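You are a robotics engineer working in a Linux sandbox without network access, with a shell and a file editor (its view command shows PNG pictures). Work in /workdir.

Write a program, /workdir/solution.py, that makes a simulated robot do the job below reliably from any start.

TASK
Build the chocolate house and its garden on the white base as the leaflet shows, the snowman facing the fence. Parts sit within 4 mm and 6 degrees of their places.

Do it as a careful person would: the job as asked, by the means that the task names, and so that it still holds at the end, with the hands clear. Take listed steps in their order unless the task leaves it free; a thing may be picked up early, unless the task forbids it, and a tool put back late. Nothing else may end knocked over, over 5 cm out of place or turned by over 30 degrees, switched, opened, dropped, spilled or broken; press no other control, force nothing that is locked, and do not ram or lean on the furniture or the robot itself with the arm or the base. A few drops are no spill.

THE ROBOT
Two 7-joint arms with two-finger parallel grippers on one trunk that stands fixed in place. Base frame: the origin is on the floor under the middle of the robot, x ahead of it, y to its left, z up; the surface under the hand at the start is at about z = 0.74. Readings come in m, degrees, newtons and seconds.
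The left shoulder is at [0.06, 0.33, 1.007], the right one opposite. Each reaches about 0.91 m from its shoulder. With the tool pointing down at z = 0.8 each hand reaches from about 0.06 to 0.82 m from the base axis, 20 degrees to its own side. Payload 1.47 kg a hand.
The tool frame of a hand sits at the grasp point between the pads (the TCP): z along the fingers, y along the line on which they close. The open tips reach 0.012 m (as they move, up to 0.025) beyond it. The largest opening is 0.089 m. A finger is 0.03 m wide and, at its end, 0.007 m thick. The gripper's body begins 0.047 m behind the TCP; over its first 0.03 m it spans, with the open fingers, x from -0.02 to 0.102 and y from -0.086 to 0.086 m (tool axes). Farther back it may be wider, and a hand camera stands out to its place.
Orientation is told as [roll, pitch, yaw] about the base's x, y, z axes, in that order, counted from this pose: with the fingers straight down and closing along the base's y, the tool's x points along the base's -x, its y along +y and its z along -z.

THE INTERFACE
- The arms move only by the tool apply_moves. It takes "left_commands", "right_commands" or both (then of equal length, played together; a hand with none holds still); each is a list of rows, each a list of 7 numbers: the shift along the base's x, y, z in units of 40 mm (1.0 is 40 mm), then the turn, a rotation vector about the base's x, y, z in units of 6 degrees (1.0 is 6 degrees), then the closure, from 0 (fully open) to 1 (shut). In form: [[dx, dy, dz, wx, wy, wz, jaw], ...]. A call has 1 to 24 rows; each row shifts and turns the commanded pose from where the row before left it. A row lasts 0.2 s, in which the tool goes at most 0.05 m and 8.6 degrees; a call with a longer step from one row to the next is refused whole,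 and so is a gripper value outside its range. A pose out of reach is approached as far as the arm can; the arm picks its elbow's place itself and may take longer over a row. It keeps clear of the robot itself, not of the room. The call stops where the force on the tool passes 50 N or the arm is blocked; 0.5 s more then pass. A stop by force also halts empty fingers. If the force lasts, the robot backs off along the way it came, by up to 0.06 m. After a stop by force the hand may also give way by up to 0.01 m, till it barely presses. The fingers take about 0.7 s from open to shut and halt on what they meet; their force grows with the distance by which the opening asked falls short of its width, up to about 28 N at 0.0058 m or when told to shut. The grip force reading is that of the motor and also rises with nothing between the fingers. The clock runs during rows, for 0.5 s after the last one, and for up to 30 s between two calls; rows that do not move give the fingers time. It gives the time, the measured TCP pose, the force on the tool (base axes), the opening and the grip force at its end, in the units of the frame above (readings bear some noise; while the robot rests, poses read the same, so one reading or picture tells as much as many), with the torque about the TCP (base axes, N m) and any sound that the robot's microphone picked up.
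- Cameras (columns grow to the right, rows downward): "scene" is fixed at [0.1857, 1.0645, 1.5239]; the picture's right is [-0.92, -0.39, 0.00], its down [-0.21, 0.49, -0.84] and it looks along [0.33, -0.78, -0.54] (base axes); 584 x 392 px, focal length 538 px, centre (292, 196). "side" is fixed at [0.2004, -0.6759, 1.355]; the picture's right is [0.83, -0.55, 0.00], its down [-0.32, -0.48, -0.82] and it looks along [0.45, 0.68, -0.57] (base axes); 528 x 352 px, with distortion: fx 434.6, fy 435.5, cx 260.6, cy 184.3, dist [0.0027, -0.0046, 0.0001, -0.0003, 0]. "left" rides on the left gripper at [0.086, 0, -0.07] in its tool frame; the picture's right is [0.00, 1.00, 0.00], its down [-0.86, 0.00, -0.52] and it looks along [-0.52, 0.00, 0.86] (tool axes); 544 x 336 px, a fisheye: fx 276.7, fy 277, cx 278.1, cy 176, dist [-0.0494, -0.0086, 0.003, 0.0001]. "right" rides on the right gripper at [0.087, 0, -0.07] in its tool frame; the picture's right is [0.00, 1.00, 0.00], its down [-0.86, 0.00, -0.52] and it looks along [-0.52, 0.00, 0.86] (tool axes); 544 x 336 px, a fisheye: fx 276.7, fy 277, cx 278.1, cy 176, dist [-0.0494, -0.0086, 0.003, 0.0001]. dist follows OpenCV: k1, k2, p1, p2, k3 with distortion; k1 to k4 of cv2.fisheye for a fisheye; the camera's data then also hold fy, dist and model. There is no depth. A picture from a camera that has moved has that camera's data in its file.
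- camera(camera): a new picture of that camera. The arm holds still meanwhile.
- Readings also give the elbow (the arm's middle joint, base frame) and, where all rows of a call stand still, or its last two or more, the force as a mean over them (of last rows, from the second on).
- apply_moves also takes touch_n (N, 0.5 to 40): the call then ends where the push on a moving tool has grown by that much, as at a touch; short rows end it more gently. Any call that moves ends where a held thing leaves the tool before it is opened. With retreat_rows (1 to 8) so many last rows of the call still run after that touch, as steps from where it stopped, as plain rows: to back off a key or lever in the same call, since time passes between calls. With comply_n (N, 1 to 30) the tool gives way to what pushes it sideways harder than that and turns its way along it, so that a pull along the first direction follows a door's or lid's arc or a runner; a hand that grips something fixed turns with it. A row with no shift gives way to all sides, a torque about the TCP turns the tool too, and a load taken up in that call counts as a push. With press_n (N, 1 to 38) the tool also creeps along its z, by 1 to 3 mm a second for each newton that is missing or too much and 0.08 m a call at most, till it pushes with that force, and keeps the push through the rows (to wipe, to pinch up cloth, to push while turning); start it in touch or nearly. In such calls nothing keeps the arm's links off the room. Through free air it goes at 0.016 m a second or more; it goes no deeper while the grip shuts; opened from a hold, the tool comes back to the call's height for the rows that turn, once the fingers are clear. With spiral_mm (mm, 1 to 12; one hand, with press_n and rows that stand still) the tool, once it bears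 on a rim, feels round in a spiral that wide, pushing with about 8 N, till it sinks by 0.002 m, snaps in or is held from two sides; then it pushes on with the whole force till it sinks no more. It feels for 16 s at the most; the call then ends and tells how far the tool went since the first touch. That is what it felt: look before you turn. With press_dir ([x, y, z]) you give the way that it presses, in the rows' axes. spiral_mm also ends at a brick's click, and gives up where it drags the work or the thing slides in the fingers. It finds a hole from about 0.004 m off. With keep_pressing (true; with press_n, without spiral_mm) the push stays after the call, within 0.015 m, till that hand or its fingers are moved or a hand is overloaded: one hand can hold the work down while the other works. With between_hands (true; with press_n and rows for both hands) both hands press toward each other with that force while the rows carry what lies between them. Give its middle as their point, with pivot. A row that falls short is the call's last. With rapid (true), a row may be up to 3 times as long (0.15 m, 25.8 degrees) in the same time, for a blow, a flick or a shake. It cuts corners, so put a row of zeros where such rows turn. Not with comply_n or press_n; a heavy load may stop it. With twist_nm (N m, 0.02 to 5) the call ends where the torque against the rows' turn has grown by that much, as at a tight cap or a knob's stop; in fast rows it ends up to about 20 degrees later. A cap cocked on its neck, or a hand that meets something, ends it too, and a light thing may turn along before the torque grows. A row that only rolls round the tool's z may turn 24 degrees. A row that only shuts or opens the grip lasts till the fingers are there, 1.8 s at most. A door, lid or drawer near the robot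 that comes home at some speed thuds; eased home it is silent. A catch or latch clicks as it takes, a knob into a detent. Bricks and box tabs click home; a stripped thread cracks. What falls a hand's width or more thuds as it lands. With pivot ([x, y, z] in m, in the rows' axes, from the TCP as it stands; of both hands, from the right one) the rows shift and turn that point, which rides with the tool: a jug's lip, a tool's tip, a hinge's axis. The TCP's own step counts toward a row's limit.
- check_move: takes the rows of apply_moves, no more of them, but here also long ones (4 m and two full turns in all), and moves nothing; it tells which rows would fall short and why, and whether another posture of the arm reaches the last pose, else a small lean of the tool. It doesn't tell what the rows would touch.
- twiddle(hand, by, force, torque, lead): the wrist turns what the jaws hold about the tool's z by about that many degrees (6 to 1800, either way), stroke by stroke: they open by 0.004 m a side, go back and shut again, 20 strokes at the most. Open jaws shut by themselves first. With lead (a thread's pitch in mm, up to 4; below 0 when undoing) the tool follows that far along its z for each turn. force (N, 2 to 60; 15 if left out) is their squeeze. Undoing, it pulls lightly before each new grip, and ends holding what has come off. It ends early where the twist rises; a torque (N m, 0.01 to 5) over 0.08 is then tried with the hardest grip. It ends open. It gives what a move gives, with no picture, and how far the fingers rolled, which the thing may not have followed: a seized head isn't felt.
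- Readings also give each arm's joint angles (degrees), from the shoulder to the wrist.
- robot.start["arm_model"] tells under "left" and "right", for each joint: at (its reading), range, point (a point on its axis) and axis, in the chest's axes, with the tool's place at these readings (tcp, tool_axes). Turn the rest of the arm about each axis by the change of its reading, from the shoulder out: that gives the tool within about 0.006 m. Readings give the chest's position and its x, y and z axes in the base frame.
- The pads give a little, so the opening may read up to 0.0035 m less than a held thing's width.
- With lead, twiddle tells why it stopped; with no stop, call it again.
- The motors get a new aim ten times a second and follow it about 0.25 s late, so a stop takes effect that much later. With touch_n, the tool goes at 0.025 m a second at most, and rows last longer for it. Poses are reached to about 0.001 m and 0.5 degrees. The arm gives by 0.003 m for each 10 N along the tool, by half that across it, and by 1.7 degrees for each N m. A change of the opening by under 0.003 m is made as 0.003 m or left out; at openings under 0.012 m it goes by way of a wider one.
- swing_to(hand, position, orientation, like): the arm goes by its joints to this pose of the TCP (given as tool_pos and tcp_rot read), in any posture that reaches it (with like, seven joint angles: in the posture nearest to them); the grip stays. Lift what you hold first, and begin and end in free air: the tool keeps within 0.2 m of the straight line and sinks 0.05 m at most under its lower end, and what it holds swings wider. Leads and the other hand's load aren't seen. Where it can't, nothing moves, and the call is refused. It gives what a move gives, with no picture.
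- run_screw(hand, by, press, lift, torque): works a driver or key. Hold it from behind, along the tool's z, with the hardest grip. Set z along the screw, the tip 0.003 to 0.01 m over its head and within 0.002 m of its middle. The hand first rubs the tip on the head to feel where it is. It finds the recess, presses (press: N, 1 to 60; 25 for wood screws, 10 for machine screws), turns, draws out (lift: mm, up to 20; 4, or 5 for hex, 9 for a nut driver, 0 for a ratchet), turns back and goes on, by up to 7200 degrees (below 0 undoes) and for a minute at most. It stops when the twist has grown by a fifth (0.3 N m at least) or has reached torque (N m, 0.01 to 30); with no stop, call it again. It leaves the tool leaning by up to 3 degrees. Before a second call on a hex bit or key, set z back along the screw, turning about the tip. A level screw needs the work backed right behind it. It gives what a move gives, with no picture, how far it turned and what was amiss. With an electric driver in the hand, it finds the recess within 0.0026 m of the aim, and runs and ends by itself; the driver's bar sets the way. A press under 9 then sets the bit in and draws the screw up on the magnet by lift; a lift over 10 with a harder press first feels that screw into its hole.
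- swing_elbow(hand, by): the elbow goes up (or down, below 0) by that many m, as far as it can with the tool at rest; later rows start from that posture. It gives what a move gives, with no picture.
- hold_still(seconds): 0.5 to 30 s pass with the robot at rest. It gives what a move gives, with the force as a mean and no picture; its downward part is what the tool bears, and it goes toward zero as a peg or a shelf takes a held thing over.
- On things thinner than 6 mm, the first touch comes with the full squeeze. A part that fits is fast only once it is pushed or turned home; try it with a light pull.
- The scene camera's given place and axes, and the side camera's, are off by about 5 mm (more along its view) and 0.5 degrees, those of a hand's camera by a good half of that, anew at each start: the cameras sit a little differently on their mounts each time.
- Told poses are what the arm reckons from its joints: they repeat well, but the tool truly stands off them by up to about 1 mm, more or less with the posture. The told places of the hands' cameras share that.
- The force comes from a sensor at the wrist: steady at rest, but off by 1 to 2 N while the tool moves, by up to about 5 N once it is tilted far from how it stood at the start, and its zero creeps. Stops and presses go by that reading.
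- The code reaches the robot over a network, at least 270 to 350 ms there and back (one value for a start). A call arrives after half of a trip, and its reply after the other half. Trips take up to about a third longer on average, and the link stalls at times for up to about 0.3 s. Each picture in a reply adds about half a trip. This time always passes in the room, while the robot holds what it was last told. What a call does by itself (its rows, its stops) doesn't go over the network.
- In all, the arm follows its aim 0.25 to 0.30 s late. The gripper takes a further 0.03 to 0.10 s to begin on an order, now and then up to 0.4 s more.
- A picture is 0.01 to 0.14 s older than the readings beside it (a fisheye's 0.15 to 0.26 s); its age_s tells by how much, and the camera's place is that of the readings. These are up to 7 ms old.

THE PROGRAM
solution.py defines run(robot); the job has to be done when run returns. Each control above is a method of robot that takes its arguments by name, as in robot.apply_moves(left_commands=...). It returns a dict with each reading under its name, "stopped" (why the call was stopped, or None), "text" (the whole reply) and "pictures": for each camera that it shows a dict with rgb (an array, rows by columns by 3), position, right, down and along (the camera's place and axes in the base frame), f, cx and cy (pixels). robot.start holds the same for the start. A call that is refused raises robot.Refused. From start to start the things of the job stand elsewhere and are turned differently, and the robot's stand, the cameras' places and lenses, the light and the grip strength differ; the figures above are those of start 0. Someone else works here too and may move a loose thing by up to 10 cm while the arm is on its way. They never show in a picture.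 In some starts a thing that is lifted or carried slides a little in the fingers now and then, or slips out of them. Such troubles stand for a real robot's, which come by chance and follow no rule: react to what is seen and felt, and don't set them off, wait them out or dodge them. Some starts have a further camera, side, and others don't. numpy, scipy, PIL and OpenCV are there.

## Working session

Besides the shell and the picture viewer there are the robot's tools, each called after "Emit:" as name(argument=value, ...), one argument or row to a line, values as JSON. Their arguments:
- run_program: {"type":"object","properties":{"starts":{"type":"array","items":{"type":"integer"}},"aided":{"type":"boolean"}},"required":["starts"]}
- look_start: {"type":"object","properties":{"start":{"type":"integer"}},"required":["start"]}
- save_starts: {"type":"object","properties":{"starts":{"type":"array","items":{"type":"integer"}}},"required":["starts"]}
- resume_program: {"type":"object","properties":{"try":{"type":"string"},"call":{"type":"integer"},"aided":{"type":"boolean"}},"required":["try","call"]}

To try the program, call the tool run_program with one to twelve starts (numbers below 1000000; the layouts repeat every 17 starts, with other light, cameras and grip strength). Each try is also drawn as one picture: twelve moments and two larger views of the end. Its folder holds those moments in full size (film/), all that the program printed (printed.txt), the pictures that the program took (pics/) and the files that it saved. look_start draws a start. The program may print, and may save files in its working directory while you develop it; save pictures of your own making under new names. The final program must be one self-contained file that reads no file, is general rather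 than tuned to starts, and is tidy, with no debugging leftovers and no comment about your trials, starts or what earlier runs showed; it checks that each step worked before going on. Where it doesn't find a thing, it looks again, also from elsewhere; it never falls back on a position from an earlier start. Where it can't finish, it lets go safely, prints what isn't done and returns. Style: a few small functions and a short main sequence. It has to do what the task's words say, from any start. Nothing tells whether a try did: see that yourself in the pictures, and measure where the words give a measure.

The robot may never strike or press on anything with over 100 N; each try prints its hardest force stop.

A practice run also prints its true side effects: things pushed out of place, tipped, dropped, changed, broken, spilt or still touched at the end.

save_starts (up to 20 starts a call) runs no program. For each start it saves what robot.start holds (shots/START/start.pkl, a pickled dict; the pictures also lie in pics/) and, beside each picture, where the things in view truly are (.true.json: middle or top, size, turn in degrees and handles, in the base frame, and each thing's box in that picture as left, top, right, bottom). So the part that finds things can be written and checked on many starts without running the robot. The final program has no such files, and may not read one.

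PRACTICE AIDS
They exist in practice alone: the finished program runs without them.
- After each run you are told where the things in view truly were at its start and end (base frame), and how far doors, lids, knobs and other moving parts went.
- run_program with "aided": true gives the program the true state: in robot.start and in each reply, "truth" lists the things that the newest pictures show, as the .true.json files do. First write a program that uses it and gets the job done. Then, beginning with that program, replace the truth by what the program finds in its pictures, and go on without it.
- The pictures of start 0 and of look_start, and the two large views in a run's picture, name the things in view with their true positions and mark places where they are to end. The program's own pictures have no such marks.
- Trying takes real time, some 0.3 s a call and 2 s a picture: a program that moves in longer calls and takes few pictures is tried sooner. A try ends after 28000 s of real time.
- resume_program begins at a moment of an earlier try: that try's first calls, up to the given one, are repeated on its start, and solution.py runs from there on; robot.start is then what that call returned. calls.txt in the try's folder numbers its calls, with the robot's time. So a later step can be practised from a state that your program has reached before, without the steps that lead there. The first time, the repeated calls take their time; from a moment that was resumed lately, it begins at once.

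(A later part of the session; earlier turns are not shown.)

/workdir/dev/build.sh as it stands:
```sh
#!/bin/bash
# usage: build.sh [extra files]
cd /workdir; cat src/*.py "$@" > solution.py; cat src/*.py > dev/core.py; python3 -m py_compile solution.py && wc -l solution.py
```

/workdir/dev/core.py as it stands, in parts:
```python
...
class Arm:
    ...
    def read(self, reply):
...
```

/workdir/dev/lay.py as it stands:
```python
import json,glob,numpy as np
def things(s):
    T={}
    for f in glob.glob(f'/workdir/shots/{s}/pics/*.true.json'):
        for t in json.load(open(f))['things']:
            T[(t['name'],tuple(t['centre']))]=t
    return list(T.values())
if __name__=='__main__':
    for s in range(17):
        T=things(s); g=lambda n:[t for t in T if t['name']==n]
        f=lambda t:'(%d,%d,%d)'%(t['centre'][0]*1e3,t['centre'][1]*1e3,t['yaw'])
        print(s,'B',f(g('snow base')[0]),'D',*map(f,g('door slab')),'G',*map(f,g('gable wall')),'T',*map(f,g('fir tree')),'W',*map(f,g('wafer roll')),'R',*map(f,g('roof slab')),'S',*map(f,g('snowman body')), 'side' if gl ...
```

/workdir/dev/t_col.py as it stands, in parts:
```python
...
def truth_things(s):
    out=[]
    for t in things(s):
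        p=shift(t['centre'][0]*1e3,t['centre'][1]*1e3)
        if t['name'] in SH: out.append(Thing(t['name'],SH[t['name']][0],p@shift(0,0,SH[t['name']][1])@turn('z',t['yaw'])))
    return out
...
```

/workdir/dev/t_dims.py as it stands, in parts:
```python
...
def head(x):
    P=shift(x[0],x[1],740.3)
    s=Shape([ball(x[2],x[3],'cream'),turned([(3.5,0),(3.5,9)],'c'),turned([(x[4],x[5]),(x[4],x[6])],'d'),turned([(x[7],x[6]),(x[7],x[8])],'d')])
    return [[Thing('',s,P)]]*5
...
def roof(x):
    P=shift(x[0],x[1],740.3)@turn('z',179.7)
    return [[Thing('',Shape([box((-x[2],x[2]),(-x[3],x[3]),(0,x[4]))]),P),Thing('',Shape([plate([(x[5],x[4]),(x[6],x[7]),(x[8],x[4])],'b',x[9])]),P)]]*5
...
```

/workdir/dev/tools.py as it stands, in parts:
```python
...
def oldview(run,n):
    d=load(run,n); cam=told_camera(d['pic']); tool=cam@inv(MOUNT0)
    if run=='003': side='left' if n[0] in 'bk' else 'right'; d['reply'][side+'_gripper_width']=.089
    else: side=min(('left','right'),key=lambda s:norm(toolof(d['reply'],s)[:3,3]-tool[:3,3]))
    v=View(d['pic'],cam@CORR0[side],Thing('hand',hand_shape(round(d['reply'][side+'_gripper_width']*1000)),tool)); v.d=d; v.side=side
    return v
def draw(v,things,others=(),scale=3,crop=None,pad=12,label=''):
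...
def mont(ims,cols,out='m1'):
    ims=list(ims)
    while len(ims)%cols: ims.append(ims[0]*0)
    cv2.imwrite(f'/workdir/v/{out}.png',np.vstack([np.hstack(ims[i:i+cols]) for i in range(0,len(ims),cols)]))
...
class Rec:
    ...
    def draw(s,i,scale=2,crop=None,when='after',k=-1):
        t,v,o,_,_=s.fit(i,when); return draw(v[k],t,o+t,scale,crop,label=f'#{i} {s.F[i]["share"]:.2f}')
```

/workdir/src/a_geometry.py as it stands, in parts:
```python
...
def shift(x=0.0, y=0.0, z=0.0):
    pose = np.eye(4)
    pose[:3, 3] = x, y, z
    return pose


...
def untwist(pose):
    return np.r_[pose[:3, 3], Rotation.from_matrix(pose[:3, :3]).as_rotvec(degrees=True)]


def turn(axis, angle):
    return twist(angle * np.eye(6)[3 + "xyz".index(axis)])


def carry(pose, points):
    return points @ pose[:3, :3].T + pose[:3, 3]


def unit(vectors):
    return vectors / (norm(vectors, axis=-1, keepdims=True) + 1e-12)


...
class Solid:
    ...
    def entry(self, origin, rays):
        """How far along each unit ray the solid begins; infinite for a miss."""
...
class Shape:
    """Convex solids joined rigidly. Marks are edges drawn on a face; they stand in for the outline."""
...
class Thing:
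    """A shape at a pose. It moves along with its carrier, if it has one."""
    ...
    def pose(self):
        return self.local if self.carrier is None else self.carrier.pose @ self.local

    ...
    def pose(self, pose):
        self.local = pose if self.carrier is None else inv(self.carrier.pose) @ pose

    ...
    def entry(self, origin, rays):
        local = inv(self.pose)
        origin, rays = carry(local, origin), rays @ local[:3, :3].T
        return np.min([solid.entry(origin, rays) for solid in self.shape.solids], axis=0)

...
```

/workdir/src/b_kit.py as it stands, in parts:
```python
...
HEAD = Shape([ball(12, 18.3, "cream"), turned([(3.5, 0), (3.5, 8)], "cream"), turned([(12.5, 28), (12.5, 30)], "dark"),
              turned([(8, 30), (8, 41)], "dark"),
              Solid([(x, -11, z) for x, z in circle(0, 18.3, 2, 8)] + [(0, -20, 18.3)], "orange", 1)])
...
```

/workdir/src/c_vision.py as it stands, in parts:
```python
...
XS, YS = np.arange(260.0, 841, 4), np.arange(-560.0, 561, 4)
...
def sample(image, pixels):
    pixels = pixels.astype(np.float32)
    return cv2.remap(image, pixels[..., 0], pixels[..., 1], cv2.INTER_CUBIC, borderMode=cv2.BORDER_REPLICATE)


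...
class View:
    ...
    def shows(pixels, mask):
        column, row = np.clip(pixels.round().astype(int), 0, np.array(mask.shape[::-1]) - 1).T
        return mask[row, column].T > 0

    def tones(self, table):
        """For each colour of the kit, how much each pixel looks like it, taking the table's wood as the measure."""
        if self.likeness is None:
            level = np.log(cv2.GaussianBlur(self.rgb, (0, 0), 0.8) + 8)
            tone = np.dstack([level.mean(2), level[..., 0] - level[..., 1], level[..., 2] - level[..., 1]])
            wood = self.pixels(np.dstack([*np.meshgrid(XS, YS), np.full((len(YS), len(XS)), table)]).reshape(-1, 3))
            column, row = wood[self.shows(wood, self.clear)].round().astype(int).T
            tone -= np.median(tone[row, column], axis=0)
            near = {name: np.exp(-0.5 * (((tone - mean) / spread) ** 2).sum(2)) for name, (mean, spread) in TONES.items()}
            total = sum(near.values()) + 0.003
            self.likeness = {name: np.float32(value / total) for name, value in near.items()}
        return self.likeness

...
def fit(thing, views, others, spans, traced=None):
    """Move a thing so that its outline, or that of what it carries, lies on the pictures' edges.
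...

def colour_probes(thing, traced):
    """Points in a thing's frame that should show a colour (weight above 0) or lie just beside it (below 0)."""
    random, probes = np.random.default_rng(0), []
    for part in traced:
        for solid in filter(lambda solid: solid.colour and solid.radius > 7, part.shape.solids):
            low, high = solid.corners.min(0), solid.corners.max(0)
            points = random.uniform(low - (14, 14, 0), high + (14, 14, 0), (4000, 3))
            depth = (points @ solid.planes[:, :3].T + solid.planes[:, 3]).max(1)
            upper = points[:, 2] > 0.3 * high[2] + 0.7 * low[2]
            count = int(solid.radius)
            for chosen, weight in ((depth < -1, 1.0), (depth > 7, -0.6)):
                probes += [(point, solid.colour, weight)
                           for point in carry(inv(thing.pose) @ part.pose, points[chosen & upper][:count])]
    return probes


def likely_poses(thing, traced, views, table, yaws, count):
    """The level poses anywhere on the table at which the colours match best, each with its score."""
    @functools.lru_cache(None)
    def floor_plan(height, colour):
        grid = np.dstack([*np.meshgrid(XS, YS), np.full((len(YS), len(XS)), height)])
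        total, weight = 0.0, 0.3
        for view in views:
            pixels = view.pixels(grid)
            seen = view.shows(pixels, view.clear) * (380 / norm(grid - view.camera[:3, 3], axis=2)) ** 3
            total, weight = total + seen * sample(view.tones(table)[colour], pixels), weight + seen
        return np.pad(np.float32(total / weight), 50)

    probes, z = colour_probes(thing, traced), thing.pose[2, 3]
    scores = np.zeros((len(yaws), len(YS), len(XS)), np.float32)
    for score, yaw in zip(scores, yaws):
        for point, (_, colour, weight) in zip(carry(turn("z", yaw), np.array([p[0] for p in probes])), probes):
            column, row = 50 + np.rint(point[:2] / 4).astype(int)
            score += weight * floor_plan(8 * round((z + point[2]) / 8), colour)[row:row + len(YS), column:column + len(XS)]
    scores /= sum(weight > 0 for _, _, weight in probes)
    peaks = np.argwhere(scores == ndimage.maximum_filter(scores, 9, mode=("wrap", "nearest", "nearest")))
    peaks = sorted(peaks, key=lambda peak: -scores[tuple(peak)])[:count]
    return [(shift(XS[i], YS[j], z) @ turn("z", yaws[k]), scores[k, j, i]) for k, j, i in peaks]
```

View /workdir/v/m1.png

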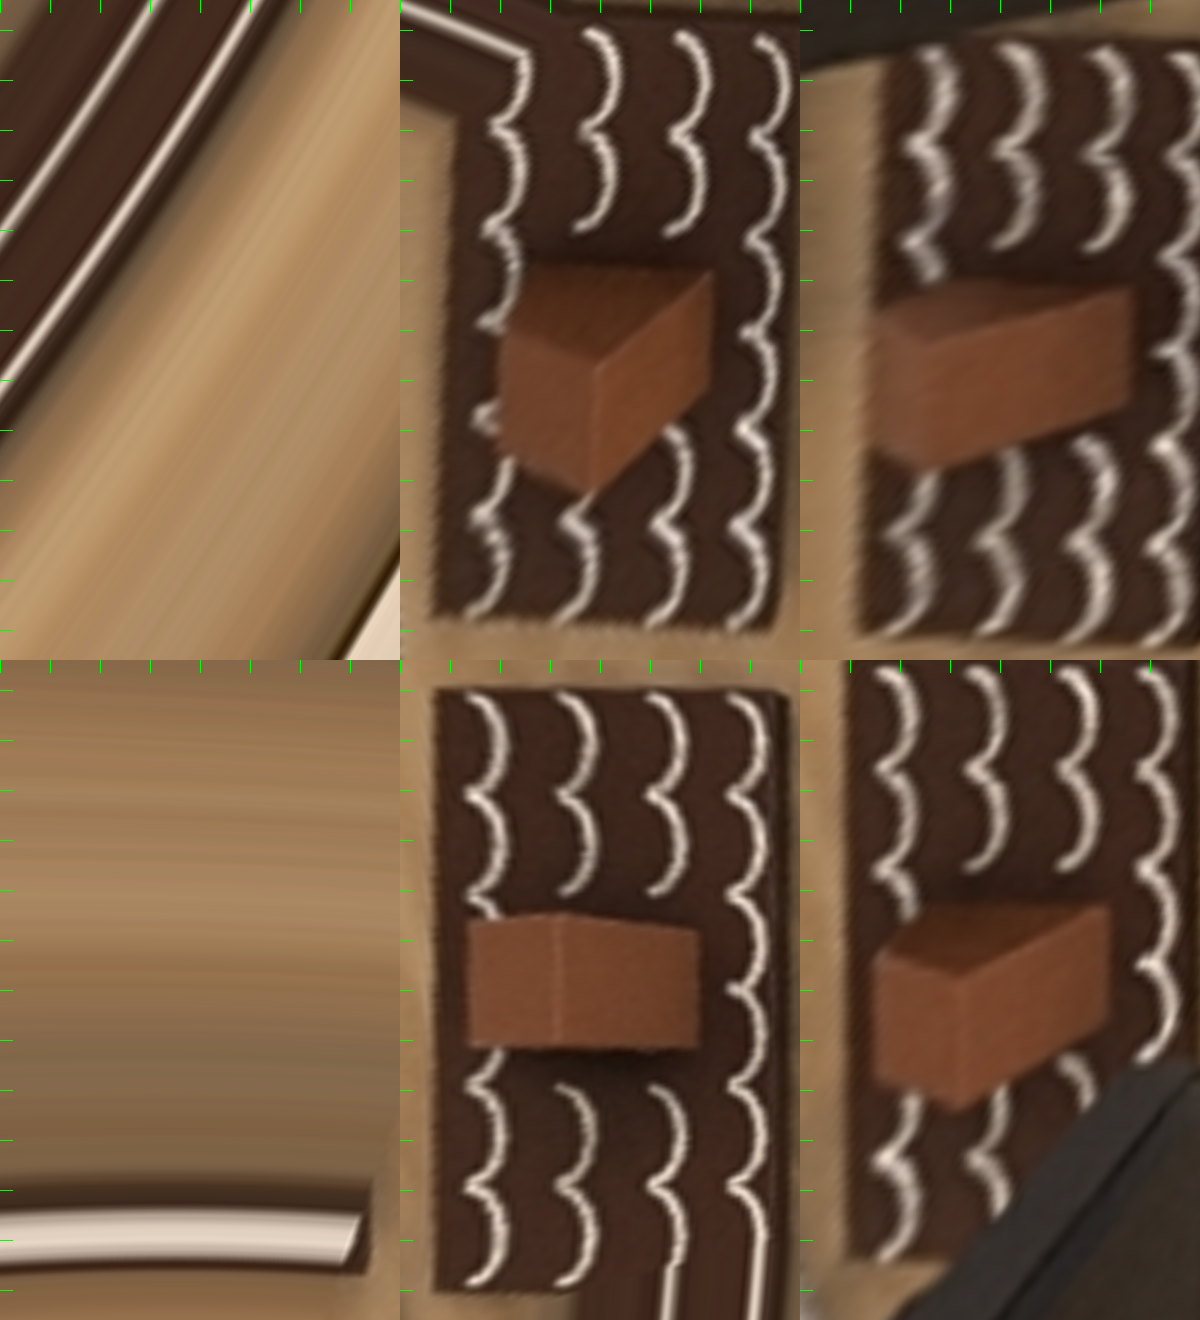

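```bash
cd /workdir; python3 - <<'E'
import re
p='src/c_vision.py'; s=open(p).read()
i=s.index('def colour_probes')
s=s[:i]+'''def colour_probes(thing, traced):
    """For each colour, points in a thing's frame that should show it (weight above 0) or lie just beside it."""
    random, probes = np.random.default_rng(0), {}
    for part in traced:
        for solid in filter(lambda solid: solid.colour and solid.radius > 7, part.shape.solids):
            low, high = solid.corners.min(0), solid.corners.max(0)
            points = random.uniform(low - (14, 14, 0), high + (14, 14, 0), (4000, 3))
            depth = (points @ solid.planes[:, :3].T + solid.planes[:, 3]).max(1)
            upper = points[:, 2] > 0.3 * high[2] + 0.7 * low[2]
            for chosen, weight in ((depth < -0.7, 1.0), (depth > 7, -0.6)):
                places = carry(inv(thing.pose) @ part.pose, points[chosen & upper][:int(solid.radius)])
                probes.setdefault(solid.colour, []).extend(np.c_[places, np.full(len(places), weight)])
    return {colour: np.array(rows) for colour, rows in probes.items()}


def likely_poses(thing, traced, views, table, yaws, count):
    """The level poses anywhere on the table at which the colours match best, each with its score."""
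    @functools.lru_cache(None)
    def floor_plan(height, colour):
        grid = np.dstack([*np.meshgrid(XS, YS), np.full((len(YS), len(XS)), height)])
        total, weight = 0.0, 0.3
        for view in views:
            pixels = view.pixels(grid)
            seen = view.shows(pixels, view.clear) * (380 / norm(grid - view.camera[:3, 3], axis=2)) ** 3
            total, weight = total + seen * sample(view.tones(table)[colour], pixels), weight + seen
        return np.pad(np.float32(total / weight), 50)

    probes, z = colour_probes(thing, traced), thing.pose[2, 3]
    scores = np.ones((len(yaws), len(YS), len(XS)), np.float32)
    for (colour, points), (score, yaw) in itertools.product(probes.items(), zip(scores, yaws)):
        match = 0.0
        for place, weight in zip(carry(turn("z", yaw), points[:, :3]), points[:, 3]):
            column, row = 50 + np.rint(place[:2] / 4).astype(int)
            plan = floor_plan(6 * round((z + place[2]) / 6), colour)
            match += weight / (points[:, 3] > 0).sum() * plan[row:row + len(YS), column:column + len(XS)]
        score *= (match.clip(0) + 0.02) ** (1 / len(probes))
    peaks = np.argwhere(scores == ndimage.maximum_filter(scores, 9, mode=("wrap", "nearest", "nearest")))
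    peaks = sorted(peaks, key=lambda peak: -scores[tuple(peak)])[:count]
    return [(shift(XS[i], YS[j], z) @ turn("z", yaws[k]), scores[k, j, i]) for k, j, i in peaks]


def face_roof(roof, views, others):
    """Turn a roof's model so that the scallops of its icing bulge toward its eave."""
    icing = np.array([(x + 6 * abs(np.sin(np.pi * y / 19.5)) ** 0.7, y, 11)
                      for x in (-27, -9.6, 7.8, 25.2) for y in np.r_[-58:-19:1.5, 20:59:1.5]])

    def brightness(pose):
        colours = np.concatenate([view.colours(carry(pose, icing), others) for view in views])
        return np.nanmean(np.r_[colours.mean(1), 0.0])

    poses = roof.pose, roof.pose @ turn("z", 180)
    roof.pose = max(poses, key=lambda pose: max(brightness(pose @ shift(x)) for x in np.arange(-3, 3.1, 0.5)))
    return True


def face_head(head, views, others):
    """Turn the head's model so that its nose lies on the orange in the pictures; False if none is to be seen."""
    yaws = np.arange(360)
    strip = np.array([(x, -y, 18.3) for x in (0, -4, 4) for y in np.arange(13, 18.1)])
    points = np.concatenate([carry(head.pose @ turn("z", yaw), strip) for yaw in yaws])
    hiding = [Thing("skull", Shape(HEAD.solids[:-1]), head.pose)] + [other for other in others if other is not head]
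    score = 0.0
    for view in views:
        level = np.log(view.colours(points, hiding) + 8).reshape(len(yaws), 3, -1, 3)
        orange = level[..., 0] - level[..., 2]
        score += np.nan_to_num(orange[:, 0] - np.fmax(orange[:, 1], orange[:, 2])).mean(1)
    score = ndimage.gaussian_filter1d(score, 2, mode="wrap")
    head.pose = head.pose @ turn("z", yaws[score.argmax()])
    return score.max() > 0.2
'''
s=s.replace('''    def tones(self, table):''','''    def colours(self, points, others):
        """The colour at each point; nan where the point is hidden."""
        pixels, sight = self.pixels(points), points - self.camera[:3, 3]
        seen = self.shows(pixels, self.clear)
        for other in others:
            seen &= other.entry(self.camera[:3, 3], unit(sight)) > norm(sight, axis=1) - 1
        return np.where(seen[:, None], sample(self.rgb, pixels[None])[0].clip(0), np.nan)

    def tones(self, table):''')
open(p,'w').write(s)
E
cat > /tmp/h.py <<'E'
import sys; sys.path.insert(0,'/workdir/dev')
from t_col import *
ims=[]
for n in ('h0','h1','h2','h3'):
    v=oldview('003',n); h=Thing('head',HEAD,shift(511.5,-329.8,740))
    sh=fit(h,[v],[],(8,8,0,0,0,0)); t0=time.time(); ok=face_head(h,[v],[]); print(n,sh,ok,untwist(h.pose),v.camera[:3,3],time.time()-t0, fit(h,[v],[],(1,1,0,0,0,0)))
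    ims.append(draw(v,[h],[],5,(380,380)))
mont(ims,4)
R=Rec('009'); T=truth_things(0)
for t in [t for t in T if t.name=='roof slab']:
  for i in range(7):
    t.pose=t.pose@turn('z',180); v=R.view(i); sh=fit(t,[v],[],(6,6,0,0,0,3)); t0=time.time(); face_roof(t,[v],[t]); print(i,'%.2f'%sh,untwist(t.pose),'%.2f'%(time.time()-t0))
E
dev/build.sh; python3 /tmp/h.py
```

```text
655 solution.py
h0 0.7096774193548387 False [ 511.7  -329.55  740.      0.      0.      6.  ] [ 429.73 -342.92  911.73] 0.01306009292602539 0.7540983606557377
h1 0.7848101265822784 False [ 511.63 -329.5   740.      0.      0.    -26.  ] [ 380.13 -343.42  876.87] 0.021166324615478516 0.759493670886076
h2 0.8688524590163934 True [ 511.83 -329.73  740.      0.      0.    123.  ] [ 436.15 -249.56  877.47] 0.013014554977416992 0.8888888888888888
h3 0.9298245614035088 True [ 511.52 -330.03  740.      0.      0.    123.  ] [ 561.23 -264.29  877.07] 0.012015104293823242 0.7647058823529411
0 0.99 [764.93 -53.35 740.     0.     0.   179.53] 0.01
1 0.00 [764.93 -53.35 740.     0.     0.    -0.47] 0.02
2 0.92 [768.79 -50.77 740.     0.     0.   179.53] 0.03
3 0.97 [764.65 -48.96 740.     0.     0.   179.35] 0.01
4 0.91 [762.83 -48.66 740.     0.     0.   179.26] 0.01
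5 1.00 [762.99 -52.47 740.     0.     0.   179.23] 0.01
6 0.00 [762.99 -52.47 740.     0.     0.    -0.77] 0.01
0 1.00 [ 760.83  104.3   740.     -0.     -0.   -161.27] 0.01
1 1.00 [ 764.5   103.19  740.     -0.     -0.   -161.38] 0.01
2 0.00 [ 764.5   103.19  740.     -0.     -0.   -161.38] 0.01
3 1.00 [ 761.02  107.25  740.     -0.     -0.   -161.44] 0.01
4 0.98 [ 759.71  107.22  740.     -0.     -0.   -161.29] 0.01
5 0.94 [ 760.17  103.64  740.     -0.     -0.   -161.59] 0.01
6 0.00 [760.17 103.64 740.     0.     0.    18.41] 0.01
```

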